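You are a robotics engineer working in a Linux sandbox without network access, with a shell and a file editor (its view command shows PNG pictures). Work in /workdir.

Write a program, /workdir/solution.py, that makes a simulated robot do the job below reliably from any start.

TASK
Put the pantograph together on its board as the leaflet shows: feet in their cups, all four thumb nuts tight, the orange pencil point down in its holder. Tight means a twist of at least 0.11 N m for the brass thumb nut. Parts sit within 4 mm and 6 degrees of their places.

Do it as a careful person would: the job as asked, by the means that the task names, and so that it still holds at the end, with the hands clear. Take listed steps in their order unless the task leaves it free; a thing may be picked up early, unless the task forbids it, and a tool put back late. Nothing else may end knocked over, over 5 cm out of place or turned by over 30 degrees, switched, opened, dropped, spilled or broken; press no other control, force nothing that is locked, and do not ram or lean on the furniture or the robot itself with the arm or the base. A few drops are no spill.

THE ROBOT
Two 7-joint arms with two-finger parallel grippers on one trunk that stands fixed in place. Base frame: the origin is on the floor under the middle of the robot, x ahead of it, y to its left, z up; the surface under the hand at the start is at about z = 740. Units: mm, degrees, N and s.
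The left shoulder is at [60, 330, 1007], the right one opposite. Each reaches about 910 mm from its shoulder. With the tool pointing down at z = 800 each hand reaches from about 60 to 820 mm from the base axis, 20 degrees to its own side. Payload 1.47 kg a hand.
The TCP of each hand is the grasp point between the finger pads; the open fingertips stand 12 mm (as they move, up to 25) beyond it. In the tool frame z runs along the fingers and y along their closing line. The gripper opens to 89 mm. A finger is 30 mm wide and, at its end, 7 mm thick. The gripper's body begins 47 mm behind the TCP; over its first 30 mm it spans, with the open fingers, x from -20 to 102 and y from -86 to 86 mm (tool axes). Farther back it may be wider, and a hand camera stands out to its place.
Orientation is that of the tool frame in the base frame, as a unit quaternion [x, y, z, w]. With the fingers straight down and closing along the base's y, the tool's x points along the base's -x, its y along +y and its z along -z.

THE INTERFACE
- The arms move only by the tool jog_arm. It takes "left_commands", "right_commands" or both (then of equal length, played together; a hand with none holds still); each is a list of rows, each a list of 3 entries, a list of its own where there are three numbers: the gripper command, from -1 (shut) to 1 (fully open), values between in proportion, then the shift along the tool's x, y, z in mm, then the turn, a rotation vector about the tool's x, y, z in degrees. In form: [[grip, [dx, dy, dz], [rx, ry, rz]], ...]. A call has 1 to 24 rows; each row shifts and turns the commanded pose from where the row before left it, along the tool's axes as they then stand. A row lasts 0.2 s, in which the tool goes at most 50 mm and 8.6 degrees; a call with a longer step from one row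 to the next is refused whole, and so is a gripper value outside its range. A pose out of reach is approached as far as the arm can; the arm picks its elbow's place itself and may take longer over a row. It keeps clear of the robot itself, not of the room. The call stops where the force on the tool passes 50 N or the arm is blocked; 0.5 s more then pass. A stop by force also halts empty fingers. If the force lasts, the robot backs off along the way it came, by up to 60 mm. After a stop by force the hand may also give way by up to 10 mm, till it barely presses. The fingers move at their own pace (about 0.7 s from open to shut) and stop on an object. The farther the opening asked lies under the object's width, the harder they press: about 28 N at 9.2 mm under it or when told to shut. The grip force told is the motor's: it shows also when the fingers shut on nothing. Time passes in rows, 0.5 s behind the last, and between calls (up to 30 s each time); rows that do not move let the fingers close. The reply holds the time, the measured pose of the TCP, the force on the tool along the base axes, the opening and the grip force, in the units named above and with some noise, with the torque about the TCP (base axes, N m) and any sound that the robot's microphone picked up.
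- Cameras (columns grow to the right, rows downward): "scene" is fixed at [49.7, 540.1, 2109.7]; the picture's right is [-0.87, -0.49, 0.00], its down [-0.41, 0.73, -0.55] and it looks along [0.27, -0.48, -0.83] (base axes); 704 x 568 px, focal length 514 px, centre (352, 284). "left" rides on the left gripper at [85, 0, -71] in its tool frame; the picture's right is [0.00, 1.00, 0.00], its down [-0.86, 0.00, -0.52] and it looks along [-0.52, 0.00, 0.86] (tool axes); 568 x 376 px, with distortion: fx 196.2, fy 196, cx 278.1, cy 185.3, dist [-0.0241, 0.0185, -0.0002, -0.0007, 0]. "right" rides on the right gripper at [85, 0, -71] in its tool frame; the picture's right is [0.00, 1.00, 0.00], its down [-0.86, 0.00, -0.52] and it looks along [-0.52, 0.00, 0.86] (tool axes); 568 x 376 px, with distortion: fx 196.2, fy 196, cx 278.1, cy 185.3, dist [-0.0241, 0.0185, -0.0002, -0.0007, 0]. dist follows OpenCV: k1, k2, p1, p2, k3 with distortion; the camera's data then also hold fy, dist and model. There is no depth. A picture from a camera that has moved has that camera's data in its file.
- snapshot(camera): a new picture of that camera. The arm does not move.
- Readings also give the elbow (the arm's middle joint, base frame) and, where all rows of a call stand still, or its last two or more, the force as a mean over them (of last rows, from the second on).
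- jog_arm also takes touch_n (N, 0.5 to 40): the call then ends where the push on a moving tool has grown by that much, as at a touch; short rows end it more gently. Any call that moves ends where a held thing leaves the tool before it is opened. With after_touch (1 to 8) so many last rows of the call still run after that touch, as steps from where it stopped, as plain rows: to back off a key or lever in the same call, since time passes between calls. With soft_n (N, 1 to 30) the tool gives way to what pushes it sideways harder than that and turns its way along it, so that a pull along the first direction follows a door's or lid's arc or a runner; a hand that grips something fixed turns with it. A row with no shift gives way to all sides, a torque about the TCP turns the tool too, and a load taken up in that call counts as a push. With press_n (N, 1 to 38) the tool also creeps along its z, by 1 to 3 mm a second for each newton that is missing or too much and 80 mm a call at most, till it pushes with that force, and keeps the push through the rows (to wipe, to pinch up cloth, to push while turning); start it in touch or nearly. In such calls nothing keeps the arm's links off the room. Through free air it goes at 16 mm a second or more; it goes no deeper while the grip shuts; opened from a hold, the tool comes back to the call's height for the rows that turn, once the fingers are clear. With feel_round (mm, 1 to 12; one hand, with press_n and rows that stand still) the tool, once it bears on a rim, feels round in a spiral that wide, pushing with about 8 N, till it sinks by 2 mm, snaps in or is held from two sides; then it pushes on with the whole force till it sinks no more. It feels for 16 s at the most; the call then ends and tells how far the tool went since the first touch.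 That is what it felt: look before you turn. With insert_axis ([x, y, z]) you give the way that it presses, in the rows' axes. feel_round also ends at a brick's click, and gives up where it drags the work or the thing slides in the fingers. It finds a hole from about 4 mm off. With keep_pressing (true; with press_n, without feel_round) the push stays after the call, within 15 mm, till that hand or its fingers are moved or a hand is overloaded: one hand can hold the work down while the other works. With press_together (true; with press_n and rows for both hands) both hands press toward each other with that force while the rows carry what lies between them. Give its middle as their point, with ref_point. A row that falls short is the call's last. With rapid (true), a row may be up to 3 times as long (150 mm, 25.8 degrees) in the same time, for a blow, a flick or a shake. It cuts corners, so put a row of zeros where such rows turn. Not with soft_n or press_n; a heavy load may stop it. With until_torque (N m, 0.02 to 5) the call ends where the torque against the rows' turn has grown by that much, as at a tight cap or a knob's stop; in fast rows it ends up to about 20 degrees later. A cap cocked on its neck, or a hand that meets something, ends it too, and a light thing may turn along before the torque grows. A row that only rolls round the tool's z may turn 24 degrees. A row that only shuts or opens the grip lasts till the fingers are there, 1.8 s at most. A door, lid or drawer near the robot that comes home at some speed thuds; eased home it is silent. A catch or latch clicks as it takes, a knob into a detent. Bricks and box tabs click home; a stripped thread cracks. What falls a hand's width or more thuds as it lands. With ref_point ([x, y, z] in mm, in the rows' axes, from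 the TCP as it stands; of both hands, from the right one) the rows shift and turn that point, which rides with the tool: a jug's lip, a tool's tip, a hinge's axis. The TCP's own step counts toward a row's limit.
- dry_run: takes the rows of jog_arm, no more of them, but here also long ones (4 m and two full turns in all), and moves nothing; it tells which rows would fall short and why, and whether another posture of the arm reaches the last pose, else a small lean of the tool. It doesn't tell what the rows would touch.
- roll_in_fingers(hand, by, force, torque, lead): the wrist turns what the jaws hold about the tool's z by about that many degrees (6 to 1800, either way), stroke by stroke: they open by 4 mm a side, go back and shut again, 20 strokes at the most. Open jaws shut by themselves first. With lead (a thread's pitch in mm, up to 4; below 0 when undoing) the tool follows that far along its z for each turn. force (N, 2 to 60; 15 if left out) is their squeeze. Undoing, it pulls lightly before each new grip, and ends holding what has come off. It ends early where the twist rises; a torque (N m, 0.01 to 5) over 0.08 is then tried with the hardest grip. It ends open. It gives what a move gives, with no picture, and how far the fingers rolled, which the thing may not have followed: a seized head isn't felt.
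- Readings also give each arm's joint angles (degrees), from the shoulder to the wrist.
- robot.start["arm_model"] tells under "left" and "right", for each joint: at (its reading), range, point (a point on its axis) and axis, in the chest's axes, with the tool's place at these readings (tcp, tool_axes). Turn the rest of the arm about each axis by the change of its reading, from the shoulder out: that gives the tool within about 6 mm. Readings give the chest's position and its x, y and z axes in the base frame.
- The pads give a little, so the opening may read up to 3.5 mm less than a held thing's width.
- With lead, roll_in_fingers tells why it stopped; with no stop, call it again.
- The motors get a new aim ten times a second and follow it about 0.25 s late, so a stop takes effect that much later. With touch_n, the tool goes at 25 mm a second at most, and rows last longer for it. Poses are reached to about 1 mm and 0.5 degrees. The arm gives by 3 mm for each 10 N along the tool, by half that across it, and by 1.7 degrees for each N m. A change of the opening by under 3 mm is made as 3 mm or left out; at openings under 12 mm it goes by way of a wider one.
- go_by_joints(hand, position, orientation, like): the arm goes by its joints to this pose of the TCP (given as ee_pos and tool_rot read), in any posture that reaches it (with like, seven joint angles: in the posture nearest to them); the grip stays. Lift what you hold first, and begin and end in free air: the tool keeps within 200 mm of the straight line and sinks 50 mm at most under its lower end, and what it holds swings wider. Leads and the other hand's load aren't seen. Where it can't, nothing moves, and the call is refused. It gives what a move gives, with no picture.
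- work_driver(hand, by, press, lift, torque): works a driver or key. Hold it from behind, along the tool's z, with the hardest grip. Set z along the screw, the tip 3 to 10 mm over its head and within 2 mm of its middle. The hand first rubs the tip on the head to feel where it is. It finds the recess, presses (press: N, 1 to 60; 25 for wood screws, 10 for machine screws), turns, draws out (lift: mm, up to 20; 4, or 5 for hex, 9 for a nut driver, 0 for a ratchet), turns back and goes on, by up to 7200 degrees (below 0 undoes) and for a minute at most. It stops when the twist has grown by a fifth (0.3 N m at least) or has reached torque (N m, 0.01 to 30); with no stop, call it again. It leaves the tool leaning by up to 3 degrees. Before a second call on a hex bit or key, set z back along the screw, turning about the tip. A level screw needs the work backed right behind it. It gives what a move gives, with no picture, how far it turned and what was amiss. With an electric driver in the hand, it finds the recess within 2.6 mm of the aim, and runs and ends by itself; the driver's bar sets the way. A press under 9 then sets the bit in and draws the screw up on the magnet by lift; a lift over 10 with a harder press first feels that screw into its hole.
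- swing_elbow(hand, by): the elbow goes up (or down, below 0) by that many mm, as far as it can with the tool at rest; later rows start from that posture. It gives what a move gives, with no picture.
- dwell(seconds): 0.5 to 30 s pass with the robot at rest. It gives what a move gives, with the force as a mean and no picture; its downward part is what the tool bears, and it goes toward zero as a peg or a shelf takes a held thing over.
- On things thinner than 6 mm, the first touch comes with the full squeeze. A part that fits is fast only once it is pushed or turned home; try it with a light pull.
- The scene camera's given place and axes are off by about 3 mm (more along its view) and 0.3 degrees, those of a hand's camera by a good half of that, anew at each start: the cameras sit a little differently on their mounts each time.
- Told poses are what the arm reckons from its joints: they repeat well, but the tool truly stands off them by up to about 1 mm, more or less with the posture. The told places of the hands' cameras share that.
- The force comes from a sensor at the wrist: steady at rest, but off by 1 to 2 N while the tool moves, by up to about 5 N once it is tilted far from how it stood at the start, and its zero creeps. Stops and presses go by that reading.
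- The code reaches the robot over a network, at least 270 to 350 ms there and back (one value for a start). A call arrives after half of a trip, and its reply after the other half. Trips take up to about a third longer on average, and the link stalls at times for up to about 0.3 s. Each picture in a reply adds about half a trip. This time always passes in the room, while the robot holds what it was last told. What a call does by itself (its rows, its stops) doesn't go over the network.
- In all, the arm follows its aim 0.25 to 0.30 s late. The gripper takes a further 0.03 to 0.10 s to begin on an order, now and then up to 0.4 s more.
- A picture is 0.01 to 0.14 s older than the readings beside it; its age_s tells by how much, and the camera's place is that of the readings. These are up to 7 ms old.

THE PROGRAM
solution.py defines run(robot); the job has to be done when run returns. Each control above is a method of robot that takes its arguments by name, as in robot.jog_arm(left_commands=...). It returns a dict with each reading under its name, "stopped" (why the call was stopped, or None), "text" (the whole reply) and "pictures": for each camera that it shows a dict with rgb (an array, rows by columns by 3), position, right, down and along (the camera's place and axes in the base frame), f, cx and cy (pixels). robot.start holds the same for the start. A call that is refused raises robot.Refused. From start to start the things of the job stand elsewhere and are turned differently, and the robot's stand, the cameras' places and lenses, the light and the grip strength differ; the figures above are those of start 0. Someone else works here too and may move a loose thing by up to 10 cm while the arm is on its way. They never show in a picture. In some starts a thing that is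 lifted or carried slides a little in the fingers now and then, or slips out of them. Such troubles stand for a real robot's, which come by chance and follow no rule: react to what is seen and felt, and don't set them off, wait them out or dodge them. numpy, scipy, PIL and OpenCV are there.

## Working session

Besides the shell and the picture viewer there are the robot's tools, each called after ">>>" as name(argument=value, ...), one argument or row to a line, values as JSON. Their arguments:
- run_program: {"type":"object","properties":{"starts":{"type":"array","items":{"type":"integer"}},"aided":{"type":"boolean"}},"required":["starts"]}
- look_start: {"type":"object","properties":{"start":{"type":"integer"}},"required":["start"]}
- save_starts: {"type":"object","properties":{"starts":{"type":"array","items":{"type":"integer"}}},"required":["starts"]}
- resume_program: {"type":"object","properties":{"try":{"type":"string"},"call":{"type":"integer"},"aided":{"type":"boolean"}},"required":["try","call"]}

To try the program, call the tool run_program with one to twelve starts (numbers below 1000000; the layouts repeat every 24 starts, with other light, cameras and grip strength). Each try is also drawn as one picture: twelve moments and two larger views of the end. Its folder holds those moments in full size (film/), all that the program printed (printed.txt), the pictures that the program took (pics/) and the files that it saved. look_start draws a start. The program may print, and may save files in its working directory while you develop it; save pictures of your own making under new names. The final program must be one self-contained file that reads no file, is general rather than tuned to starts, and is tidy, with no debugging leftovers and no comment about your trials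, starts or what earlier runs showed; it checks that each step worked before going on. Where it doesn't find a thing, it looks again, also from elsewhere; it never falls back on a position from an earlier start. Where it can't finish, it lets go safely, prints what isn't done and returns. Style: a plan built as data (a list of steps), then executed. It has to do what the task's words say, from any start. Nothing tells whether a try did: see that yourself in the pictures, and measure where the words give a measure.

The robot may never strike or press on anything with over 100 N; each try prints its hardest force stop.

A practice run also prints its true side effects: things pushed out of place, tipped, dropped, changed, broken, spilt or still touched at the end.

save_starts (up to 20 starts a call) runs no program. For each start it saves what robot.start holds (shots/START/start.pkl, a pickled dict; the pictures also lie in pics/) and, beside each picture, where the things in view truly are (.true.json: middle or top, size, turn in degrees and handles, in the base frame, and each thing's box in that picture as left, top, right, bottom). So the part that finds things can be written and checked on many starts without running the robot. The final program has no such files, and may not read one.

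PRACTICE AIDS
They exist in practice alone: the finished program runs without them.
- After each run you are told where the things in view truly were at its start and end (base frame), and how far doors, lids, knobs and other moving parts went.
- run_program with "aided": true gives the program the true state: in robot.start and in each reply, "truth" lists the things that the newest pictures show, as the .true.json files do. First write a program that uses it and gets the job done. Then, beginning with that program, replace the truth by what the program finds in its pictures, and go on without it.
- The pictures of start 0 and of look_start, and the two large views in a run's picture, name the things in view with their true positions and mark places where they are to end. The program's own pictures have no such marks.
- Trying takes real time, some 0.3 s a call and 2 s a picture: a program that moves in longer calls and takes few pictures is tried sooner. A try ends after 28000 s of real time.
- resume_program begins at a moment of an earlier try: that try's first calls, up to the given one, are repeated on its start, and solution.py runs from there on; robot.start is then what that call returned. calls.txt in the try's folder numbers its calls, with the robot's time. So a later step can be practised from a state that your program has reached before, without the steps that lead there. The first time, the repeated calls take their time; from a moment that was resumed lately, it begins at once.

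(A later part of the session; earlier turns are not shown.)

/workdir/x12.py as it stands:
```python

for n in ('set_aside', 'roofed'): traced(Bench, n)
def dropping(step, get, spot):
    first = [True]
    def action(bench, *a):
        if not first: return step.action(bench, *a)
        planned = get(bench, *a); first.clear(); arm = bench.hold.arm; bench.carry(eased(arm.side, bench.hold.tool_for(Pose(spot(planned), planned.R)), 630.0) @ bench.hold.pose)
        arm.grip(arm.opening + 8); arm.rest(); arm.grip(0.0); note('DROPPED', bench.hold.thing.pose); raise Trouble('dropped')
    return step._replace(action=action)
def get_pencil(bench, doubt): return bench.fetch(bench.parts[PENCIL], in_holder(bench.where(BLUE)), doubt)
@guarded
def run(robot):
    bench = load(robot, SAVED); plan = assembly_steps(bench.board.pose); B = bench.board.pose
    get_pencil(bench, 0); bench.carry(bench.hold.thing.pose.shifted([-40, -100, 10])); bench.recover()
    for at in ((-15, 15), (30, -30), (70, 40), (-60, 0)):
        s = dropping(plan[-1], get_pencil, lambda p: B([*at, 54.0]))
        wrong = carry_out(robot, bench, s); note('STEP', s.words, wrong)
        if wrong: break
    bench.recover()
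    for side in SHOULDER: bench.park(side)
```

```bash
cd /workdir && cat src/40_arm.py src/60_bars.py
```

```text
# ---------------------------------------------------------------- moving

def pad_way(tool):
    """The way out of a grip: as near to straight up as the plane of the pads allows."""
    return unit(UP - tool.R[:, 1] * tool.R[2, 1])


def search_pattern(forward, spacing):
    """Level offsets to try one after the other: first none, and farthest along that way, in which the camera judges worst."""
    forward = unit(forward * [1.0, 1.0, 0.0])
    steps = ((0, 0), (-1, 0), (1, 0), (0, -1), (0, 1), (-2, 0), (2, 0), (-1, 1), (1, -1), (1, 1), (-1, -1))
    return [spacing * (along * forward + aside * np.cross(UP, forward)) for along, aside in steps]


class Arm:
    """One arm: turns wanted poses into rows and keeps its newest readings."""

    def __init__(self, robot, side):
        self.robot, self.side, self.model = robot, side, robot.start["arm_model"][side]
        self.asked, self.mount, self.zeros = 89.0, Pose(), np.zeros(7)
        self.read(robot.start)
        self.aim = self.tool

    def read(self, reply):
        side = self.side
        self.reply = reply
        self.told = Pose(reply[side + "_ee_pos"], Rotation.from_quat(reply[side + "_tool_rot"]).as_matrix())
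        self.force = np.array(reply[side + "_force"], float)
        self.torque = np.array(reply[side + "_ft_torque"], float)
        self.opening = float(reply[side + "_grip_width"])
        self.joints = np.array(reply[side + "_joint angles"], float)
        link, self.hinges = Pose(CHEST), []
        for point, axis, angle in zip(self.model["point"], unit(self.model["axis"]), self.joints - self.model["at"]):
            self.hinges.append((link(point), link.R @ axis))
            link = bent(link, self.hinges[-1:], [angle])
        self.tool = bent(self.told, self.hinges, self.zeros)

    def regauge(self, errors):
        """Allows for what pictures have shown of the camera's seat and of the joints' zeros."""
        self.mount, self.zeros = nudged(self.mount, errors[:6]), self.zeros + errors[6:]
        self.read(self.reply)

    def row(self, start, end):
        step = start.inverse() @ end
        return [float(np.clip(self.asked / 44.5 - 1.0, -1.0, 1.0)), step.p.tolist(), turn_of(step.R).tolist()]

    def send(self, rows, end, **options):
        """Plays rows that lead to `end`; tells whether they all ran."""
        self.read(self.robot.jog_arm(**{self.side + "_commands": rows}, **options))
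        self.aim = end
        self.resync()
        return not self.reply["stopped"]

    def follow(self, poses, **options):
        for first in range(0, len(poses), 24):
            batch = [self.aim] + poses[first:first + 24]
            if not self.send([self.row(a, b) for a, b in zip(batch, batch[1:])], batch[-1], **options):
                return False
        return True

    def line(self, start, goal, step=40.0):
        """Poses on the straight way, turning the way round that the wrist allows."""
        first = angles_of(start.R)
        change = wrap(angles_of(goal.R) - first)
        if abs(change[0]) > 40.0:
            outward = [bearing(pose.p - SHOULDER[self.side]) for pose in (start, goal)]
            spins = [wrap(angles_of(pose.R)[0] - way) for pose, way in zip((start, goal), outward)]
            change[0] = spins[1] - spins[0] + outward[1] - outward[0]
        count = max(1, math.ceil(np.linalg.norm(goal.p - start.p) / step), math.ceil(np.abs(change).sum() / 8.4))
        return [Pose(start.p + (goal.p - start.p) * i / count, attitude(*(first + change * i / count)))
                for i in range(1, count + 1)]

    def move(self, goal, step=40.0, **options):
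        return self.follow(self.line(self.aim, goal, step), **options)

    def travel(self, goal, relief, load=()):
        """Goes up, across and down to a pose, as low as the hand and the points it carries allow."""
        points = np.vstack([*hand_points(round(self.opening)), *load])
        least_bend = min(30.0, *posture(self.side, stack([self.aim, goal]))[2]) - 1.0
        height = min(self.aim.p[2], goal.p[2])
        for _ in range(8):
            up, over = (pose.raised(max(0.0, height - pose.p[2])) for pose in (self.aim, goal))
            across = [eased(self.side, pose, FULL_REACH, least_bend) for pose in [up] + self.line(up, over, 30.0)]
            lack = 12.0 - relief.gap(stack(across), points, relief.wide).min()
            if lack < 0.0 or height > 1000.0:
                break
            height += lack + 3.0
        poses = [self.aim]
        for pose in self.line(self.aim, across[0], 20.0) + across + self.line(across[-1], goal, 20.0):
            if np.linalg.norm(pose.p - poses[-1].p) > 0.01 or np.abs(pose.R - poses[-1].R).max() > 1e-4:
                poses += self.line(poses[-1], pose, 48.0)
        twisted = np.cumsum(abs(np.diff(posture(self.side, stack(poses + [goal]))[1])))
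        for stretch in np.unique(twisted // 45.0):
            part = [pose for pose, twist in zip(poses[1:] + [goal], twisted) if twist // 45.0 == stretch]
            if not self.follow(part) or self.correct(part[-1], 3.0) > 6.0:
                raise Trouble(f"the {self.side} hand did not get to {np.round(goal.p)}: {self.reply['stopped'] or 'out of reach'}")
            self.tidy()

    def jump(self, goal):
        """Goes by the joints, high over the table, into the posture with the elbow on top."""
        mirror = 1.0 if self.side == "right" else -1.0
        _, twist, bend, spin = posture(self.side, goal)
        like = [mirror * bearing(goal.p - SHOULDER[self.side]), 15.0, 0.0, 110.0, mirror * twist, bend, mirror * spin]
        self.read(self.robot.go_by_joints(hand=self.side, position=goal.p.tolist(), like=[float(angle) for angle in like],
                                          orientation=Rotation.from_matrix(goal.R).as_quat().tolist()))
        self.aim = goal
        self.resync()

    def resync(self):
        if self.reply["stopped"] or np.linalg.norm(self.tool.p - self.aim.p) > 6.0:
            self.aim = self.tool

    def tidy(self):
        """Brings the elbow back on top: rows let it drift, until the shoulder runs out of travel."""
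        aim = self.aim
        if 28.0 < abs(self.joints[2]) < 75.0 and self.joints[1] > 12.0:
            self.robot.swing_elbow(hand=self.side, by=250.0)
            self.rest()
            self.correct(aim, 2.0)
        elif abs(self.joints[2]) > 28.0:
            self.move(eased(self.side, aim.raised(max(0.0, SAFE_HEIGHT - aim.p[2]))))
            self.jump(self.aim)
            self.move(aim, 25.0)

    def correct(self, goal, within, tries=1):
        """Makes up for what the measured pose lacks of the goal; gives the distance that is left."""
        for _ in range(tries):
            if max(np.linalg.norm(goal.p - self.tool.p), 1.4 * np.linalg.norm(turn_of(goal.R @ self.tool.R.T))) < within:
                break
            self.aim = self.tool
            self.follow(self.line(self.aim, goal, 8.0) + [goal] * 3)
        return np.linalg.norm(goal.p - self.tool.p)

    def settle(self, goal, within=0.25, tries=4):
        self.follow(self.line(self.aim, goal, 8.0) + [goal] * 3)
        self.correct(goal, within, tries)

    def lower(self, height, force=3.0):
        """Brings a held thing gently down, on past what only rubs; gives the height at which the hand ends."""
        for _ in range(5):
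            before = self.tool.p[2]
            arrived = self.move(self.aim.raised(height - self.aim.p[2]), 1.5, touch_n=force)
            if self.opening < 3.0:
                raise Trouble(f"the {self.side} hand has lost what it held")
            if arrived or before - self.tool.p[2] < 1.0:
                break
        return self.tool.p[2]

    def insert(self, goal, depth, spacing):
        """Comes down on a pose at the bottom of a fit that deep, trying round about; tells whether it got in."""
        for offset in search_pattern(goal.R[:, 0], spacing):
            self.settle(goal.shifted(offset).raised(depth + 3.0))
            left = self.lower(goal.p[2] - 2.5, 4.0) - goal.p[2]
            note("insert", offset, left, self.tool.p - goal.p, self.force)
            if left < 0.6 * depth:
                return True
            self.move(self.aim.raised(depth + 4.0 - left), 4.0)
        return False

    def swing_back(self, goal, held):
        """Goes back to a pose by turning about the upright axis of what stands between the fingers; gives the angle."""
        now, then = self.aim @ held, goal @ held
        angle = (then.yaw - now.yaw + 20.0) % 360.0 - 20.0
        self.follow([now.shifted((then.p - now.p) * share) @ spun(UP * angle * share) @ held.inverse()
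                     for share in np.linspace(0.0, 1.0, math.ceil(abs(angle) / 8.01) + 1)[1:]] + [goal])
        self.tidy()
        self.correct(goal, 1.1)
        return angle

    def grip(self, opening):
        self.asked = opening
        self.send([self.row(self.aim, self.aim)], self.aim)
        return self.opening

    def withdraw(self, opening):
        self.grip(opening)
        self.move(self.aim.shifted(30.0 * pad_way(self.tool)), 10.0, touch_n=8.0)

    def rest(self):
        self.read(self.robot.dwell(seconds=0.5))

    def look(self):
        self.rest()
        return View(self.robot.snapshot(camera=self.side)["pictures"][self.side], self)

    def facing(self, point, distance, swing, high, lean=0.0):
        """A tool pose that has the point `high` degrees above the middle of the picture, from about that far.

        The hand is spun by `swing` from having its camera outward, and leans outward as far as the reach asks.
        """
        for lean in np.arange(lean, lean + 31.0, 5.0):
            R = attitude(bearing(point - SHOULDER[self.side]), lean) @ turn(-UP * swing)
            sight = R @ turn([0.0, high - CAMERA_TILT, 0.0]) @ UP
            tool = Pose(point - sight * distance - R @ CAMERA_IN_TOOL, R)
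            if posture(self.side, tool)[0] < EASY_REACH:
                break
        return eased(self.side, tool)


# ---------------------------------------------------------------- the bars

LOWER, UPPER = (RED, GREEN), (BLUE, YELLOW)
BARS = LOWER + UPPER


def spanning(first, second, offset=0.0):
    """The pose of a level bar with two of its points over these; `offset` is their middle along it."""
    return Pose((first + second) / 2.0, turn(UP * bearing(second - first))) @ Pose([-offset, 0.0, 0.0])


def bar_place(kind, where):
    """Where a bar belongs, going by what it is to rest on; `where` gives the pose of a kind of thing."""
    if kind in LOWER:
        board = where(BOARD)
        return spanning(*board([PIVOT, APEX] if kind is RED else [TRACER, BLUE_JOINT])).raised(17.0)
    red, green = where(RED), where(GREEN)
    if kind is BLUE:
        return spanning(red([110, 0, 0]), green([55, 0, 0]), -55.0).raised(6.0)
    return spanning(green([-55, 0, 0]), red([0, 0, 0])).raised(6.0)


def misfit(kind, pose, place):
    """How far the worse end of a bar is from its place: sideways, and in height."""
    ends = box((12.0 - kind.half, kind.half - 12.0), (0,), (0,))
    way = -1 if kind is YELLOW and pose.R[:, 0] @ place.R[:, 0] < 0 else 1
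    miss = pose(ends)[::way] - place(ends)
    return np.linalg.norm(miss[:, :2], axis=1).max(), abs(miss[:, 2]).max()


def sighted(bench, thing, views):
    """Where these pictures show a thing whose place is known, with their own small error."""
    shown = [view.without(bench.movables(thing)) for view in views]
    pose, share = fit(thing.kind, thing.pose, shown, (1.5, 1.5, 1.5, 0, 0, 0.3), (3, 2, 1.5, 1.5))
    return pose if share > 0.4 else thing.pose


def turned_like(place, pose):
    """The place, end for end if the pose has it that way round."""
    return place @ spun(UP * 180.0 * (place.R[:, 0] @ pose.R[:, 0] < 0))


def clear_way(bench, kind, doubt):
    """Takes later bars off the board, except one that is in its place on the same level."""
    for later in BARS[:BARS.index(kind):-1]:
        thing = bench.parts[later]
        beside = thing in bench.seated and (later in LOWER) == (kind in LOWER)
        if bench.on_board(thing) and not (beside and any(bar_seated(bench, later, look) for look in range(2))):
            bench.set_aside(thing, doubt)


def seat_bar(bench, kind, doubt):
    thing, clear = bench.parts[kind], 3.0 + {RED: 15.0, GREEN: 3.0, BLUE: 18.0, YELLOW: 18.0}[kind]
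    bench.unseat(thing)
    clear_way(bench, kind, doubt)
    planned = bench.fetch(thing, bar_place(kind, bench.where), doubt)
    hold, arm = bench.hold, bench.hold.arm
    views = bench.sight_over(planned.raised(clear + 22.0), 30.0)
    place = turned_like(bar_place(kind, lambda other: sighted(bench, bench.things[other], views)), planned)
    arm.move(hold.tool_for(place).raised(clear + 22.0))
    for offset in search_pattern(place.R[:, 0], 1.3):
        tool = hold.tool_for(place).shifted(offset)
        arm.settle(tool.raised(clear))
        left = arm.lower(tool.p[2] - 2.0) - tool.p[2]
        f = arm.force, arm.torque
        hold.gauge([arm.look()])
        note("seat", kind.name, offset, left, misfit(kind, thing.pose, place), arm.tool.p - tool.p, *f)
        if misfit(kind, thing.pose, place)[1] < min(4.0, clear - 3.6):
            return bench.let_go()
        arm.move(arm.aim.raised(clear + 4.0), 4.0)
    raise Trouble(f"the {kind.name} does not go down in its place")


def clamped(bench, kind):
    """Whether a nut holds the bar in its place, itself or by a bar that lies on it."""
    under_nuts = [BLUE if x > 0 else YELLOW for (_, x), nut in bench.fitted.items() if nut in bench.seated]
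    return kind in under_nuts or kind in LOWER and bool(under_nuts)


def bar_seated(bench, kind, look):
    if clamped(bench, kind):
        return True
    thing = bench.parts[kind]
    views = bench.inspect(bar_place(kind, bench.where).p, BAR_LOOKS[look])
    place = bar_place(kind, bench.where)
    board = sighted(bench, bench.board, views)
    above = [bench.parts[other] for other in UPPER if other is not kind] + bench.nuts
    guesses = [turned_like(place, thing.pose), thing.pose] if thing.pose else [place]
    covered = kind in LOWER and thing in bench.seated               # the upper bars may hide both its ends
    pose, share = best_fit(kind, guesses, [view.without(above) for view in views], (0 if covered else 3, 3, 3, 2, 3, 2))
    pose = bench.board.pose @ board.inverse() @ pose
    aside, high = misfit(kind, pose, place)
    note("check", kind.name, share, aside, high, place.inverse()(pose(box((12.0 - kind.half, kind.half - 12.0), (0,), (0,)))).ravel(), board.p - bench.board.pose.p)
    most_aside, most_high = (5.0, 5.0) if kind in UPPER else (2.5, 3.2 if covered else 2.0)
    if share < 0.4 or aside > most_aside or high > most_high:
        return False
    bench.seat(thing, flat(*pose.p[:2], place.p[2], pose.yaw))
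    return True


def frame_closed(bench, look):
    """Whether both upper bars lie on their studs; setting one can knock the other off."""
    return all(bar_seated(bench, kind, look) for kind in UPPER)
```

```bash
cd /workdir && cat src/50_bench.py
```

```text
# ---------------------------------------------------------------- looking and handling

SURVEY = {"left": ((545, 420), (685, 400), (685, 130), (545, 110)),
          "right": ((535, -120), (685, -100), (695, -340), (535, -360))}
REST = {"left": Pose((550, 490, SAFE_HEIGHT), attitude(18, 5)), "right": Pose((550, -490, SAFE_HEIGHT), attitude(-18, 5))}
GAUGE_LOOKS = ((230, 80, 5), (230, 0, 0, 25), (230, -80, 5))
GAUGE_SLACK = (2, 2, 3, 0.25, 0.25, 0.25) + (0.12,) * 7
BAR_LOOKS = (((205, 75, 5), (195, 0, -5), (205, -75, 5)), ((230, -45, 0), (230, 10, 0, 15), (230, 55, 0)))
NUT_LOOKS = (((155, 105, 0), (155, 0, 0), (155, -105, 0)), ((175, -70, 0), (175, 15, 0, 15), (175, 70, 0)))
NUT_ON_GROUND, NUT_ON_BAR = TABLE + 15.0, TABLE + 43.0
RELAY_PRICE = 5.0


def levelled(pose, pitch_limit, roll_limit):
    """The pose without such small tilts as a resting thing does not have."""
    yaw, pitch, roll = Rotation.from_matrix(pose.R).as_euler("ZYX", degrees=True)
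    angles = [yaw, pitch * (abs(pitch) > pitch_limit), roll * (abs(roll) > roll_limit)]
    return Pose(pose.p, Rotation.from_euler("ZYX", angles, degrees=True).as_matrix())


def resting(pose, views, relief):
    """A nut's pose, set square on the ground where the pictures and the ground allow no other way to lie."""
    heights = relief.height(ring(12.0, 0.0) + pose.p, relief.top).clip(TABLE)
    for tilt, height in ((0.0, 10.0), (180.0, 6.0)):
        if abs(pose.tilt - tilt) < (25.0 if np.ptp(heights) < 1.0 else 9.0):
            ground = min(heights, key=lambda ground: abs(ground + height - pose.p[2]))
            if abs(ground + height - pose.p[2]) < 3.0:
                return fit(NUT, Pose((*pose.p[:2], ground + height), turn([tilt, 0, 0])), views, (2, 2, 0, 0, 0, 0))[0]
    return pose


class Hold:
    """A thing in a hand: the number of the grip, where the thing was taken from, and its pose in the tool's frame."""

    def __init__(self, arm, thing, number):
        self.arm, self.thing, self.number, self.grips, self.origin = arm, thing, number, GRIPS[thing.kind], thing.pose
        planned, held = self.grips.tools[number].inverse(), arm.tool.inverse() @ thing.pose
        if thing.kind.half:
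            axis = held.R[:, np.argmax(abs(planned.R[1]))]
            parallel = np.array([0.0, np.sign(axis[1]), 0.0])
        else:
            axis = held.R[:, 2]
            parallel = unit(axis * [1.0, 0.0, 1.0])
        centred = (held.p[0], planned.p[1], held.p[2])
        self.pose = Pose(centred, turn(np.degrees(np.cross(axis, parallel))) @ held.R)

    def tool_for(self, pose):
        return pose @ self.pose.inverse()

    def masked(self, views):
        return [view.without([Thing(self.thing.kind, view.tool @ self.pose)]) for view in views]

    def gauge(self, views):
        """Takes the thing's pose in the fingers anew from pictures, as it may have slid."""
        kind, held, views = self.thing.kind, self.pose, [view.from_tool() for view in views]
        slack = abs(held.R.T) @ np.array([[3.0, 0.3, 1.5], [0.2, 1.0, 0.1]] if kind.half else [[0.8, 0.4, 1.5], [0.0, 2.0, 0.0]]).T
        pose, support = fit(kind, held, views, slack.T.ravel(), (4, 3, 2, 1.5, 1.5))
        if support < 0.65:
            guesses = [held.shifted(-self.arm.tool.R[2] * [slid, 0, slid]) for slid in (0, 3, 6)]
            guesses += [held.shifted([slid, 0, 0]) for slid in (-8, 8)]
            guesses += [held.turned([0, angle, 0], np.array([0, 0, 18.0])) for angle in (-8, 8)]
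            other, better = best_fit(kind, guesses, views, slack.T.ravel() * (5.0 if kind.half else 1.5))
            if better > max(support + 0.1, 0.45):
                pose, support = other, better
        if kind is NUT:                             # it is too small for one camera to tell its distance
            pose = Pose(CAMERA_IN_TOOL + unit(pose.p - CAMERA_IN_TOOL) * np.linalg.norm(held.p - CAMERA_IN_TOOL), pose.R)
        if support > 0.35:
            self.pose = pose
        self.thing.pose = self.arm.tool @ self.pose
        if self.arm.opening < self.grips.widths[self.number] - 4.0 or kind.half and support < 0.35:
            raise Trouble(f"the {kind.name} is not in the fingers as it was")


class Bench:
    """The two arms, and what is known of the things on the table."""

    def __init__(self, robot):
        self.arms = {side: Arm(robot, side) for side in SHOULDER}
        self.parked, self.hold = set(), None
        self.backdrop = np.full(FIELD.shape[:2], TABLE + 140.0, np.float32)
        self.board, self.trays, self.nuts, self.fitted = Thing(BOARD), [], [], {}
        self.parts = {kind: Thing(kind) for kind in (RED, GREEN, BLUE, YELLOW, PENCIL)}
        self.things, self.seated = {BOARD: self.board, **self.parts}, [self.board]
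        self.chance = np.random.default_rng(0)

    def where(self, kind):
        return self.things[kind].pose

    def movables(self, *but):
        return [thing for thing in [*self.parts.values(), *self.nuts] if thing.pose and thing not in but]

    def relief(self, *but, ceiling=np.inf):
        return Relief([self.board] * bool(self.board.pose) + self.trays + self.movables(*but), self.backdrop, ceiling)

    def seat(self, thing, pose):
        """Takes a thing as part of the pantograph from now on."""
        thing.pose = pose
        self.seated += [thing] * (thing not in self.seated)

    def unseat(self, thing):
        self.seated = [other for other in self.seated if other is not thing]

    def on_board(self, thing):
        return bool(thing.pose) and np.all(self.board.pose.inverse()(thing.pose.p)[:2] ** 2 < np.max(SHEET.corners[:, :2] ** 2, 0))

    def roofed(self, thing):
        """Whether some of a thing lies under a bar of the pantograph, which would come up with it."""
        body = thing.pose(np.vstack([thing.kind.corners, thing.kind.spine]))
        return any(inside(bar.pose.inverse()(body), [((-bar.kind.half, bar.kind.half), (-9, 9), (-40, 0))], 0.0)
                   for bar in self.seated if bar.kind.half and bar.pose.p[2] > body[:, 2].max())

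    def park(self, side):
        if side not in self.parked:
            self.arms[side].travel(REST[side], self.relief())
            self.parked.add(side)

    def arm(self, side):
        """That arm, with the other one out of its way."""
        self.park("left" if side == "right" else "right")
        self.parked.discard(side)
        return self.arms[side]

    def nearer(self, point):
        """The hand to look at a point with: the one at work, unless the other is much nearer."""
        return min(SHOULDER, key=lambda side: np.linalg.norm(point - SHOULDER[side]) + 60.0 * (side in self.parked))

    def look_from(self, side, point, stands):
        """Pictures of a point, one from each stand as `Arm.facing` takes it."""
        arm, relief, views = self.arm(side), self.relief(), []
        if arm.asked < 89.0:
            arm.grip(89.0)
        for stand in stands:
            tool = arm.facing(point, *stand)
            lack = 15.0 - relief.gap(stack([tool]), np.vstack(hand_points(89)), relief.wide)[0]
            arm.travel(eased(side, tool.raised(max(0.0, lack))), relief)
            views.append(arm.look())
        return views

    def sweep(self, side):
        """Pictures of that hand's half of the table."""
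        self.park(side)
        arm, views = self.arm(side), []
        arm.grip(89.0)
        for x, y in SURVEY[side]:
            arm.jump(Pose((x, y, SAFE_HEIGHT + 5.0), attitude(0.0, CAMERA_TILT)))
            views.append(arm.look())
        return views

    def survey(self, doubt):
        """Finds the board, gauges each arm and its camera on it, and finds all the rest."""
        for side, arm in self.arms.items():
            arm.jump(REST[side])
            self.parked.add(side)
        pictures = {side: self.sweep(side) for side in SURVEY}
        views = pictures["left"] + pictures["right"]
        board = find_board(BOARD, views)
        for side in ("right", "left"):
            if board is None:
                raise Trouble("the board is not to be seen")
            own = pictures[side] + self.look_from(side, board([-30, 0, 0]), GAUGE_LOOKS)
            board, share, errors = fit(BOARD, board, own, (3, 3, 0.3, 0, 0, 1), (6, 4, 3, 2, 1.5), GAUGE_SLACK)
            if share < 0.3:
                raise Trouble("the board is not where it seemed to be")
            self.arms[side].regauge(errors)
        self.board.pose, self.trays, self.backdrop = board, find_trays(views, board), find_backdrop(views, board)
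        self.take_stock(views)

    def surveyed(self, look):
        return any(thing.pose for thing in self.parts.values())

    def take_stock(self, views):
        """Finds all that is not yet part of the pantograph."""
        for kind, thing in self.parts.items():
            if thing not in self.seated:
                thing.pose = find_pencil(views) if kind is PENCIL else find_bar(kind, views)
        self.nuts = [nut for nut in self.nuts if nut in self.fitted.values()]
        self.nuts += [Thing(NUT, Pose(spot)) for spot in self.nut_spots(views)]

    def review(self):
        """Looks the whole table over again."""
        views = self.sweep("left") + self.sweep("right")
        found = find_board(self.whole(), views)
        if found and not self.board_shift(views):
            self.shift_board(found @ self.board.pose.inverse())
        self.take_stock(views)

    def whole(self):
        """The looks of the board with all that sits on it."""
        back = self.board.pose.inverse()
        pieces = [Piece((back @ thing.pose)(piece.points), piece.tone) for thing in self.seated for piece in thing.kind.solids]
        plain = [piece for piece in pieces if piece.tone not in ("other", "brass")]
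        return Kind("pantograph", plain, [piece for piece in pieces if piece not in plain])

    def board_shift(self, views):
        """The move from where the board is thought to be to where pictures show it; None if they don't."""
        views = [view.without(self.movables(*self.seated)) for view in views]
        pose, share = fit(self.whole(), self.board.pose, views, (6, 6, 1.5, 0, 0, 1.5), (12, 8, 5, 3, 2, 1.5))
        return flat(*pose.p[:2], self.board.pose.p[2], pose.yaw) @ self.board.pose.inverse() if share > 0.35 else None

    def shift_board(self, shift):
        for thing in self.seated:
            thing.pose = shift @ thing.pose

    def inspect(self, point, stands):
        """Pictures of a point on the board. The board slides easily, so its place is taken anew from them."""
        views = self.look_from(self.nearer(point), point, stands)
        shift = self.board_shift(views)
        note("inspect", shift and shift(point) - point, shift and shift.yaw)
        if shift and np.linalg.norm(shift(point) - point) > 1.2:
            self.shift_board(shift)
        return views

    def loose_nut(self, near, doubt):
        """A nut that is on no stud yet, the nearer to that point the better."""
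        if all(nut in self.seated or not nut.pose for nut in self.nuts):
            self.review()
        loose = [nut for nut in self.nuts if nut.pose and nut not in self.seated]
        loose = loose[:4 - sum(thing.kind is NUT for thing in self.seated)]
        if not loose:
            raise Trouble("no loose nut is to be seen")
        return min(loose, key=lambda nut: np.linalg.norm(nut.pose.p - near) + 100.0 * doubt * self.chance.random())

    def for_nuts(self, views, z):
        """The pictures without the known things that may hide a nut at that height, or look like one."""
        known = [thing for thing in self.movables() if z < NUT_ON_BAR or thing.kind not in (RED, GREEN, BLUE)]
        return [view.without(known + [Thing(SOCKET, self.trays[0].pose)]) for view in views]

    def nut_spots(self, views):
        """Places that look like a nut and are none of the known ones, clearest first."""
        support = Relief(self.seated, self.backdrop * (self.backdrop < TABLE + 20.0))        # the leaflet pictures nuts too
        known, spots = [nut.pose.p for nut in self.nuts if nut.pose], []
        found = [item for z in (NUT_ON_GROUND, NUT_ON_BAR) for item in brass_spots(self.for_nuts(views, z), z)]
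        for _, spot in sorted(found, key=lambda item: -item[0]):
            borne = support.height(spot, support.easy) > spot[2] - 20.0
            if borne and all(np.linalg.norm((spot - other)[:2]) > 20.0 for other in known + spots):
                spots.append(spot)
        return spots

    def search(self, thing, views):
        """The thing's pose in these pictures, if they show it."""
        if thing.kind is PENCIL:
            return find_pencil(views)
        if thing.kind is not NUT:
            pose = find_bar(thing.kind, views)
            return pose and levelled(pose, 2.0, 10.0)
        last, thing.pose = thing.pose.p, None
        spots = [spot for spot in self.nut_spots(views) if np.linalg.norm(spot - last) < 150.0]
        if not spots:
            return None
        spot = spots[np.argmin(np.linalg.norm(spots - last, axis=1) + 20.0 * np.arange(len(spots)))]
        if np.linalg.norm((spot - last)[:2]) > 45.0:
            return Pose(spot)
        views = self.for_nuts(views, spot[2])
        pose = find_nut(views, spot)
        return pose and resting(pose, views, self.relief())

    def locate(self, thing):
        """Finds a thing anew: where it was last seen, else anywhere on the table. Gives the close pictures."""
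        for look in (0, 0, 1):
            if not thing.pose and thing.kind is not NUT:
                self.review()
            if thing.pose:
                middle = thing.pose(thing.kind.corners).mean(0)
                views = self.look_from(self.nearer(middle), middle, (NUT_LOOKS if thing.kind is NUT else BAR_LOOKS)[look])
                thing.pose = self.search(thing, views)
                if thing.pose and np.linalg.norm(thing.pose(thing.kind.corners).mean(0) - middle) < 30.0:
                    return views
        raise Trouble(f"the {thing.kind.name} is not to be found")

    def reach(self, arm, thing, grip, opening, views, others):
        """Puts the open fingers round a thing, after a last look from close by in which `others` may hide it."""
        kind, tool = thing.kind, thing.pose @ grip
        arm.grip(opening)
        arm.travel(tool.shifted(40.0 * pad_way(tool)), self.relief())
        close = arm.look().without(others)
        if fit(kind, thing.pose, [close], (2, 2, 1, 1, 1, 1))[1] < 0.35:
            raise Trouble(f"the {kind.name} is no longer where it was")
        slack = (2, 2, 1, 0, 0.3, 1) if kind.half else (2, 2, 0.2, 0, 0, 0)
        thing.pose, _ = fit(kind, thing.pose, [close] * 2 + [view.without(others) for view in views], slack)
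        tool = thing.pose @ grip
        arm.settle(tool.shifted(28.0 * pad_way(tool)), 0.5)
        if not arm.move(tool, 5.0, touch_n=4.0) and np.linalg.norm(arm.tool.p - tool.p) > 1.5:
            raise Trouble(f"something is in the way of the fingers at the {kind.name}")
        arm.settle(tool, 0.5, 1)

    def pick(self, thing, side, number, tool, views):
        """Takes a thing with that grip."""
        arm, grips = self.arm(side), GRIPS[thing.kind]
        thing.pose = tool @ grips.tools[number].inverse()
        self.reach(arm, thing, grips.tools[number], grips.openings[number], views, self.movables(thing))
        hold = Hold(arm, thing, number)
        if not -3.0 < arm.grip(0.0) - grips.widths[number] < 2.0:
            raise Trouble(f"the fingers did not close on the {thing.kind.name} as they should")
        self.hold = hold
        if not arm.move(arm.aim.raised(grips.lift), 6.0):
            raise Trouble(f"the {thing.kind.name} did not come up: {arm.reply['stopped']}")
        hold.gauge([arm.look()])

    def carry(self, pose):
        hold = self.hold
        try:
            hold.arm.travel(hold.tool_for(pose), self.relief(hold.thing), [hold.pose(hold.thing.kind.points)])
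        finally:
            hold.thing.pose = hold.arm.tool @ hold.pose

    def sight_over(self, pose, aside):
        """Two pictures with the held thing to either side of a pose, and with that thing left out of them."""
        views = []
        for way in (-1.0, 1.0):
            self.carry(pose.shifted(way * aside * self.hold.tool_for(pose).R[:, 1]))
            views.append(self.hold.arm.look())
        self.hold.gauge(views)
        return self.hold.masked(views)

    def let_go(self):
        hold, self.hold = self.hold, None
        hold.thing.pose = hold.arm.tool @ hold.pose
        hold.arm.withdraw(hold.grips.openings[hold.number])

    def put_down(self, pose):
        hold, arm = self.hold, self.hold.arm
        self.carry(pose.raised(hold.grips.lift - 10.0))
        hold.gauge([arm.look()])
        arm.move(hold.tool_for(pose).raised(hold.grips.lift - 14.0))
        arm.move(hold.tool_for(pose).raised(-1.0), 1.5, touch_n=2.5)
        self.let_go()

    def coax(self, thing, doubt):
        """Pushes a thing that no hand can grip toward more open ground, with the shut fingertips."""
        relief, in_its_way = self.relief(), self.relief(thing, ceiling=thing.pose(thing.kind.corners)[:, 2].max())
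        side, start, shift = best_push(thing, relief, self.relief(thing), in_its_way, (1.0 + doubt) * self.chance.random(24))
        arm = self.arm(side)
        arm.grip(0.0)
        arm.travel(start.raised(30.0), relief)
        arm.settle(start.raised(20.0), 0.5, 1)
        if not arm.move(start.raised(-6.0), 2.0, touch_n=2.5):
            arm.move(arm.aim.raised(-1.5))
        note("coax", shift, side, start, arm.tool, arm.force)
        arm.move(arm.aim.shifted(shift), 3.0, touch_n=4.5)
        note("coax", arm.tool, arm.force)
        arm.move(arm.aim.shifted(30.0 * UP - 0.1 * shift), 10.0)
        thing.pose = thing.pose.shifted(shift / 2.0)

    def fetch(self, thing, place, doubt):
        """Gets a thing into a hand so that it can be set in that place, putting it down for a new grip if need be.

        Gives the place, turned as the grip has it. The more `doubt`, the more the choice strays from the best grip.
        """
        grips = GRIPS[thing.kind]
        for _ in range(6):
            views = self.locate(thing)
            relief = self.relief(thing)
            picks, tools, wanted, ends = {}, {}, {}, {}
            for side in SHOULDER:
                picks[side], tools[side] = grips.costs(side, thing.pose, relief)
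                wanted[side], ends[side] = grips.costs(side, place, relief)
                picks[side] += doubt * self.chance.random(len(grips.prices))
                wanted[side] += grips.prices + grips.preferences
            cost, side = min(((picks[side] + wanted[side]).min(), side) for side in SHOULDER)
            number, stop = (picks[side] + wanted[side]).argmin(), None
            if thing.kind is NUT and thing.pose.tilt > 0.1:
                cost = np.inf
            if cost > RELAY_PRICE:
                relay = grips.relay(relief, picks, wanted)
                if relay[0] + RELAY_PRICE < cost:
                    cost, side, number, stop = relay
            if not np.isfinite(min(map(np.min, wanted.values()))):
                raise Trouble(f"no hand can bring the {thing.kind.name} to its place")
            if not np.isfinite(cost) or self.roofed(thing):
                self.coax(thing, doubt)
                continue
            self.pick(thing, side, number, tools[side][number], views)
            if stop is None:
                return ends[side][number] @ grips.tools[number].inverse()
            self.put_down(stop)
        raise Trouble(f"the {thing.kind.name} does not come to lie as it should")

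    def set_aside(self, thing, doubt):
        """Takes a bar off the board and lays it down beside it."""
        self.unseat(thing)
        self.locate(thing)
        if self.on_board(thing):
            place = GRIPS[thing.kind].place_off_board(self.relief(thing))
            self.put_down(self.fetch(thing, place, doubt))

    def recover(self):
        """Sets down whatever a hand holds, in a free place or else where it came from, and lifts the hands clear."""
        hold = self.hold
        if hold and hold.arm.opening > 3.0:
            try:
                self.put_down(hold.grips.free_place(self.relief(hold.thing), hold.arm.side, hold.number) or hold.origin)
            except Trouble:
                hold.arm.move(hold.arm.aim.raised(TABLE + 20.0 - hold.arm.aim.p[2]), 4.0, touch_n=3.0)
        if self.hold:
            self.let_go()
        for side, arm in self.arms.items():
            if side not in self.parked and arm.asked < 89.0 and not hold:
                arm.withdraw(max(arm.asked, arm.opening + 12.0))
```

```bash
cd /workdir && cat src/70_nuts.py src/80_pencil.py src/90_plan.py; cat dbg.py
```

```text
# ---------------------------------------------------------------- the nuts

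PITCH, NUT_WIDTH = 1.0, 23.6
NUT_HOME, THREAD_START, STUD_TOUCH = 19.0, 25.0, 31.0
SNUG, TIGHT, ENOUGH = 0.09, 0.15, 0.2
GIVE = 0.25


def on_stud(bar, x, height):
    """The pose of a nut over the stud at `x`, that high above the middle of the bar."""
    return Pose(bar([x, 0.0, 0.0]) + UP * height)


def feel_stud(hold, place):
    """Touches the stud's top with the nut's collar, to learn how far along the line of sight the nut sits in the fingers.

    Tells whether the nut has gone onto the stud by itself.
    """
    arm, tool = hold.arm, hold.tool_for(place)
    arm.settle(tool.shifted(4.0 * tool.R[:, 1]).raised(STUD_TOUCH - THREAD_START + 7.0))
    height = THREAD_START + arm.lower(tool.p[2] - 1.0) - tool.p[2]
    note("feel", height - STUD_TOUCH, arm.force, unit(place.p - tool(CAMERA_IN_TOOL)))
    if height > STUD_TOUCH + 6.5:
        raise Trouble("something is in the way over the stud")
    if height < THREAD_START + 1.5:
        return True
    sight, early = unit(place.p - tool(CAMERA_IN_TOOL)), height - STUD_TOUCH
    aside = sight * [1, 1, 0] * (early - np.clip(early, -0.8, 0.8)) / max(-sight[2], 0.5)
    hold.pose = hold.pose.shifted(tool.R.T @ (aside - early * UP))
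    arm.move(arm.aim.raised(3.0))
    return False


def start_nut(bench, kind, x, doubt):
    if (kind, x) in bench.fitted and any(nut_on_stud(bench, kind, x, look) for look in range(2)):
        return
    bench.unseat(bench.fitted.get((kind, x)))
    place = on_stud(bench.where(kind), x, THREAD_START)
    thing = bench.fitted[kind, x] = bench.loose_nut(place.p, doubt)
    planned = bench.fetch(thing, place, doubt)
    hold = bench.hold
    shift = bench.board_shift(bench.sight_over(planned.raised(24.0), 26.0)) or Pose()
    note("shift", shift(place.p) - place.p)
    place = Pose(shift(place.p), planned.R)
    hold.arm.move(hold.tool_for(place).raised(24.0))
    if not feel_stud(hold, place) and not hold.arm.insert(hold.tool_for(place), STUD_TOUCH - THREAD_START, 1.2):
        raise Trouble("the nut does not go onto its stud")
    bench.let_go()


def nut_on_stud(bench, kind, x, look, highest=THREAD_START + 3.0):
    """Whether pictures show the nut on its stud, no higher than that."""
    thing = bench.fitted[kind, x]
    views = bench.inspect(on_stud(bench.where(kind), x, NUT_HOME).p, NUT_LOOKS[look])
    views = [view.without([nut for nut in bench.nuts if nut is not thing]) for view in views]
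    guesses = [on_stud(bench.where(kind), x, height) for height in (NUT_HOME, THREAD_START, STUD_TOUCH)]
    pose, share = best_fit(NUT, guesses, views, (2, 2, 3, 0, 0, 0))
    miss = pose.p - on_stud(bench.where(kind), x, 0.0).p
    note("nut_on_stud", kind.name, x, share, miss)
    if share < 0.35 or np.linalg.norm(miss[:2]) > 4.0 or not NUT_HOME - 2.5 < miss[2] < highest:
        return False
    bench.seat(thing, pose)
    return True


def nut_down(bench, kind, x, look):
    return nut_on_stud(bench, kind, x, look, NUT_HOME + 2.5)


def best_stroke(bench, thing, home, doubt):
    """The longest easy turn of a hand round a nut: the hand, the grip's number, the nut's first yaw and the angle."""
    grips, relief, step = GRIPS[NUT], bench.relief(thing), 8.0
    among = np.flatnonzero(grips.tools.R[:, 2, 2] < -0.5)
    prices = grips.prices[among] + 5.0 * abs(grips.tools.R[among, 0, 2]) + (grips.tools[among].inverse().p[:, 0] / 6.0) ** 2
    prices += doubt * bench.chance.random(len(among))
    best = (np.inf,)
    for side in SHOULDER:
        yaws = bearing(home.p - SHOULDER[side]) + np.arange(144.0, -145.0, -step)
        tools = stack([flat(*home.p, yaw) for yaw in yaws])[:, None] @ grips.tools[among]
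        worst = awkwardness(side, tools, grips.openings[among], relief, 24.0) + prices
        for count in range(1, len(yaws)):
            worst = np.maximum(worst[:-1], worst[1:])
            first, grip = np.unravel_index(worst.argmin(), worst.shape)
            best = min(best, (worst.min() + 700.0 / (count * step), side, among[grip], yaws[first], count * step))
    if not np.isfinite(best[0]) or best[-1] < 32.0:
        raise Trouble("no hand can turn the nut")
    return best[1:]


def screw_path(arm, held, angle, step):
    """Tool poses that turn the nut that far clockwise, following its thread."""
    return [arm.aim @ held @ flat(0.0, 0.0, -PITCH * part / 360.0, -part) @ held.inverse()
            for part in np.linspace(0.0, angle, math.ceil(abs(angle) / step) + 1)[1:]]


def twist_on(arm, held):
    """The torque on the tool about the nut's axis."""
    return (arm.torque - np.cross(arm.tool.R @ held.p / 1000.0, arm.force))[2]


def idle_twist(arm, held):
    total = 0.0
    for _ in range(2):
        arm.rest()
        total += twist_on(arm, held)
    return total / 2.0


def draw_tight(arm, held, span, opening):
    """Turns the nut on in small steps while its twist grows, and lets go of it; gives the highest twist."""
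    zero, highest = idle_twist(arm, held), 0.0
    arm.grip(0.0)
    for turned in np.arange(4.0, min(span, 60.0), 4.0):
        arm.follow(screw_path(arm, held, 4.0, 4.0))
        twist = twist_on(arm, held) - zero
        note("  twist", turned, twist, arm.force, arm.opening)
        highest = max(highest, twist)
        if twist > ENOUGH or twist < highest - 0.06 > SNUG or turned > 20.0 and highest < 0.06:
            break
    arm.grip(opening)
    return highest + zero - idle_twist(arm, held)


def stroke(arm, held, span, near_end, opening):
    """Turns the nut once by the span; gives whether it ran freely, and its side forces at the start and at the end."""
    idle = arm.force
    if abs(arm.grip(0.0) - NUT_WIDTH) > 2.0:
        raise Trouble("the fingers did not close on the nut as they should")
    across = arm.tool.R[:, 1]
    early = across * (across @ (arm.force - idle))
    a = (arm.tool @ held).p; t = twist_on(arm, held)
    free = arm.follow(screw_path(arm, held, span, 4.0 if near_end else 8.0), until_torque=SNUG if near_end else ENOUGH)
    loaded = arm.force
    note("turn", arm.opening, a, (arm.tool @ held).p, early, twist_on(arm, held) - t, free, arm.joints.round())
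    arm.grip(opening)
    return free, early * [1, 1, 0], (loaded - arm.force) * [1, 1, 0]


def tighten_nut(bench, kind, x, doubt):
    """Runs the nut down stroke by stroke. Side forces would walk the board away, so each stroke's path gives in to them."""
    if doubt:
        start_nut(bench, kind, x, doubt)
        if not nut_on_stud(bench, kind, x, 0):
            raise Trouble("the nut is not on its stud")
    thing, grips = bench.fitted[kind, x], GRIPS[NUT]
    home = Pose((*thing.pose.p[:2], bench.where(kind).p[2] + NUT_HOME))
    side, number, yaw, span = best_stroke(bench, thing, home, doubt)
    note("stroke", side, grips.tools[number].inverse(), yaw, span)
    arm, held, opening = bench.arm(side), grips.tools[number].inverse(), grips.openings[number]
    high = thing.pose.p[2] - home.p[2]
    thing.pose = flat(*thing.pose.p, yaw)
    bench.reach(arm, thing, grips.tools[number], opening, bench.look_from(side, thing.pose.p, NUT_LOOKS[0][::2]), [])
    first, leverage = arm.tool.raised(-high), np.linalg.pinv(np.eye(3) - turn(-span * UP))
    left = high / PITCH * 360.0
    while left > -900.0:
        free, early, late = stroke(arm, held, span, left < span + 450.0, opening)
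        note("  late", late, held.p, left)
        if free:
            first = first.shifted(GIVE * early)
            held = held.shifted(first.R.T @ leverage @ (GIVE * (late - early)))
        start = first.raised(max(left - span * free, 0.0) * PITCH / 360.0)
        left -= max(arm.swing_back(start, held), 15.0)
        if not free:
            twist = draw_tight(arm, held, span, opening)
            note("tight", twist, left)
            if twist > TIGHT:
                return arm.withdraw(opening)
            left -= arm.swing_back(start, held)
    raise Trouble("the nut does not get tight")


# ---------------------------------------------------------------- the pencil

HOLDER_DEPTH = 40.0


def in_holder(blue):
    """The pencil's pose with its point on the board, in the blue bar's holder."""
    return Pose((*blue([110.0, 0.0, 0.0])[:2], BOARD_TOP))


def seat_pencil(bench, doubt):
    planned = bench.fetch(bench.parts[PENCIL], in_holder(bench.where(BLUE)), doubt)
    views = bench.sight_over(planned.raised(HOLDER_DEPTH + 14.0), 26.0)
    arm = bench.hold.arm
    tool = bench.hold.tool_for(Pose(in_holder(sighted(bench, bench.parts[BLUE], views)).p, planned.R))
    arm.move(tool.raised(HOLDER_DEPTH + 14.0))
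    if not arm.insert(tool, HOLDER_DEPTH, 2.5):
        raise Trouble("the pencil does not go into its holder")
    bench.let_go()


def pencil_seated(bench, look):
    views = bench.inspect(in_holder(bench.where(BLUE))(70.0 * UP), BAR_LOOKS[look])
    thing, place = bench.parts[PENCIL], in_holder(bench.where(BLUE))
    holder = Thing(HOLDER, place)
    pose, share = best_fit(PENCIL, [place, place.raised(10.0)], [view.without([holder]) for view in views], (2, 2, 4, 2, 2, 0))
    note("pencil_seated", share, pose.p - place.p, pose)
    if share > 0.4:
        thing.pose = pose
    return share > 0.4 and np.linalg.norm(pose(20.0 * UP) - place(20.0 * UP)) < 4.0 and pose.tilt < 6.0


# ---------------------------------------------------------------- the plan

Step = collections.namedtuple("Step", "words action check what builds_on")
STUDS = (("the red bar's middle stud", RED_JOINT, RED, 0.0), ("the red bar's end stud", APEX, RED, 110.0),
         ("the green bar's tracer stud", TRACER, GREEN, -55.0), ("the green bar's foot stud", BLUE_JOINT, GREEN, 55.0))
ATTEMPTS = 14
FIRST_STEP = Step("find the board and the parts", Bench.survey, Bench.surveyed, (), ())


def assembly_steps(board):
    """The leaflet's steps. The farthest nut comes last, when the frame is stiff enough for a leaning hand."""
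    bars = ()
    for kind in BARS:
        bars += (Step(f"set the {kind.name} in its place", seat_bar, bar_seated, (kind,), bars),)
    steps = [*bars, Step("look the frame over", None, frame_closed, (), bars)]
    for words, _, *stud in sorted(STUDS, key=lambda stud: min(np.linalg.norm(board(stud[1]) - at) for at in SHOULDER.values())):
        steps += [Step(f"set a nut on {words}", start_nut, nut_on_stud, stud, bars),
                  Step(f"tighten the nut on {words}", tighten_nut, nut_down, stud, bars)]
    return steps + [Step("set the pencil in its holder", seat_pencil, pencil_seated, (), ())]


def shown_done(bench, step):
    """Whether a look, or a second one from elsewhere, shows the step done."""
    return any(step.check(bench, *step.what, look) for look in range(2))


def carry_out(robot, bench, step):
    """Tries a step until it is shown done; gives what is wrong, if anything.

    A mishap may undo the steps that this one builds on, so they are looked at, and done again if need be, before a new try.
    """
    wrong = None
    for attempt in range(ATTEMPTS):
        try:
            if wrong:
                bench.recover()
            if attempt % 3 == 2 and bench.board.pose:
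                bench.review()
            for earlier in step.builds_on if wrong else ():
                if not shown_done(bench, earlier) and carry_out(robot, bench, earlier):
                    return f"could not {earlier.words} again"
            if step.action:
                step.action(bench, *step.what, min(1.5 * attempt, 6.0))
            if shown_done(bench, step):
                return None
            wrong = "the pictures do not show it done"
        except (Trouble, robot.Refused) as trouble:
            wrong = str(trouble)
        note("RETRY", step.words, wrong)
    return wrong


def assemble(robot, bench):
    """Makes the plan and works through it; gives the report."""
    wrong = carry_out(robot, bench, FIRST_STEP)
    if wrong:
        return f"Could not {FIRST_STEP.words}: {wrong}. Nothing is put together."
    plan = assembly_steps(bench.board.pose)
    for number, step in enumerate(plan):
        wrong = carry_out(robot, bench, step)
        if wrong:
            return f"Could not {step.words}: {wrong}. Not done: " + "; ".join(later.words for later in plan[number:]) + "."
    return "The pantograph is put together."


def run(robot):
    bench = Bench(robot)
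    print(assemble(robot, bench))
    try:
        bench.recover()
        for side in SHOULDER:
            bench.park(side)
    except (Trouble, robot.Refused) as trouble:
        print(f"The hands are not at rest: {trouble}.")


import time, pickle, traceback
np.set_printoptions(precision=2, suppress=True, linewidth=250)
LOG = open('log.txt', 'a', buffering=1); T0 = time.time(); STATE = dict(calls=0, clock=0, pics=2)
def short(x):
    if isinstance(x, Pose): return f'<{x.p.round(1)} y{x.yaw:.1f} t{x.tilt:.1f}>' if x.p.ndim == 1 else '<poses>'
    if isinstance(x, (float, np.floating)): return f'{x:.2f}'
    if isinstance(x, (tuple, list)): return '(' + ' '.join(map(short, x)) + ')' if len(x) < 7 else '[..]'
    if isinstance(x, Thing): return x.kind.name
    if isinstance(x, Kind): return x.name
    if isinstance(x, Arm): return x.side
    if isinstance(x, np.ndarray): return str(x) if x.size < 13 else '[.]'
    return str(x) if isinstance(x, (str, int, bool, type(None), np.integer, np.bool_, np.str_)) else '.'
def note(*a): print(f'[{time.time()-T0:.0f}s c{STATE["calls"]} p{STATE["pics"]}]', *map(short, a), file=LOG)
def traced(owner, name, args=True):
    f = getattr(owner, name) if owner else globals()[name]
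    def g(*a, **k):
        try: r = f(*a, **k)
        except Trouble as e: note(name, 'TROUBLE', str(e)); raise
        note(name, *(a[1 if owner else 0:] if args else ()), '->', r); return r
    setattr(owner, name, g) if owner else globals().__setitem__(name, g)
_read = Arm.read
def read(self, reply):
    _read(self, reply); STATE['clock'] = reply.get('clock')
    if reply.get('stopped') and 'as was asked' not in str(reply['stopped']) and 'amount asked' not in str(reply['stopped']): note('STOP', self.side, reply['stopped'][:70])
    if 'sound' in reply['text'].lower() or 'heard' in reply['text'].lower(): note('SOUND', [l for l in reply['text'].splitlines() if 'sound' in l.lower() or 'heard' in l.lower()])
    if abs(self.joints[4]) > 100 or self.joints[5] < 3 or abs(self.joints[6]) > 170: note('JOINTS', self.side, self.joints.round())
    print(STATE['calls'], self.side[0], self.tool.p.round(), angles_of(self.tool.R).round(), 'J', self.joints.round(), 'E', np.round(reply[self.side + '_elbow']), 'P', np.round(posture(self.side, self.tool)), 'w', self.opening, 'F', self.force, self.torque, file=JLOG)
JLOG = open('joints.txt', 'a', buffering=1)
Arm.read = read
VIEWS = []
_look = Arm.look
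def look(self):
    v = _look(self); STATE['pics'] += 1; v.n = STATE['pics']
    VIEWS.append(dict(n=v.n, side=self.side, tool=(self.told.p, self.told.R), joints=self.joints, zeros=self.zeros, opening=self.opening, mount=(self.mount.p, self.mount.R))); pickle.dump(VIEWS, open('views.pkl', 'wb')); return v
Arm.look = look
FITS = []
_fit = fit
def fit(kind, pose, views, slack, *a, **k):
    r = _fit(kind, pose, views, slack, *a, **k)
    import sys
    who = sys._getframe(1).f_code.co_name
    if who not in ('best_fit', '<listcomp>', 'find_board', 'find_trays'):
        note('  fit', who, kind, [v.n for v in views][:6], 's', r[1], r[0], 'd', (pose.inverse() @ r[0]).p, turn_of(pose.R.T @ r[0].R), *([r[2][:6], r[2][6:]] if len(r) > 2 else []))
    return r
class Counting:
    def __init__(self, robot): self._r = robot
    def __getattr__(self, n):
        f = getattr(self._r, n)
        if n in ('start', 'Refused'): return f
        def g(*a, **k):
            STATE['calls'] += 1; return f(*a, **k)
        return g
for n in ('pick', 'put_down', 'locate', 'nut_spots', 'review', 'recover'): traced(Bench, n)
_gauge = Hold.gauge
def gauge(self, views):
    before = self.pose
    try: _gauge(self, views)
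    finally: note('gauge', self.thing, self.pose, 'd', self.pose.p - before.p, turn_of(self.pose.R @ before.R.T), 'w', self.arm.opening, 'tool', angles_of(self.arm.tool.R).round())
Hold.gauge = gauge
traced(Grips, 'relay', False)
for n in ('find_bar', 'find_pencil', 'find_nut'): traced(None, n)
def P_(p): return None if p is None else (p.p, p.R)
def save(bench, name='state'):
    pickle.dump(dict(parts={k.name: P_(t.pose) for k, t in bench.parts.items()}, board=P_(bench.board.pose), trays=[P_(t.pose) for t in bench.trays],
        nuts=[P_(t.pose) for t in bench.nuts], backdrop=bench.backdrop, mounts={s: P_(a.mount) for s, a in bench.arms.items()}, calls=STATE['calls'], zeros={s: a.zeros for s, a in bench.arms.items()},
        parked=set(bench.parked), seated=[t in bench.seated for t in [*bench.parts.values(),*bench.nuts]], fitted={(k.name,x):bench.nuts.index(n) for (k,x),n in bench.fitted.items()}, asked={s: a.asked for s, a in bench.arms.items()}), open(name + '.pkl', 'wb')); note('SAVED', name)
def load(robot, path):
    import glob, zlib, base64
    st = pickle.loads(zlib.decompress(base64.b64decode(path))); bench = Bench(robot); Q = lambda p: None if p is None else Pose(*p)
    for k, t in bench.parts.items(): t.pose = Q(st['parts'][k.name])
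    bench.board.pose = Q(st['board']); bench.trays = [Thing(k, Q(p)) for k, p in zip((STAND_TRAY, RACK_TRAY), st['trays'])]
    bench.nuts = [Thing(NUT, Q(p)) for p in st['nuts']]; bench.backdrop = st['backdrop']; bench.parked = st.get('parked', set())
    bench.fitted = {({k.name: k for k in bench.parts}[k], x): bench.nuts[i] for (k, x), i in st.get('fitted', {}).items()}
    bench.seated += [t for t, s in zip([*bench.parts.values(),*bench.nuts], st.get('seated', [1,1,1,1])) if s]
    for s, a in bench.arms.items(): a.mount = Q(st['mounts'][s]); a.zeros = st.get('zeros', {}).get(s, np.zeros(7)); a.read(a.reply); a.aim = a.tool; a.asked = st.get('asked', {}).get(s, 89.0)
    return bench
def guarded(f):
    def run(robot):
        try: f(Counting(robot))
        except Exception as e: print(repr(e)[:200]); print(traceback.format_exc(), file=LOG)
    return run
```

```bash
cd /workdir && cp -r src src_041 && ./st.sh 035_start26 s12 && ./build.sh src/90_plan.py dbg.py st.py x12.py && ls runs | tail -8
```

```text
/workdir/runs/035_start26/s12.pkl calls 1193
2099 solution.py
035_start43
035_start45
035_start46
036_start33
037_start26
038_start26
039_start26
040_start26
```

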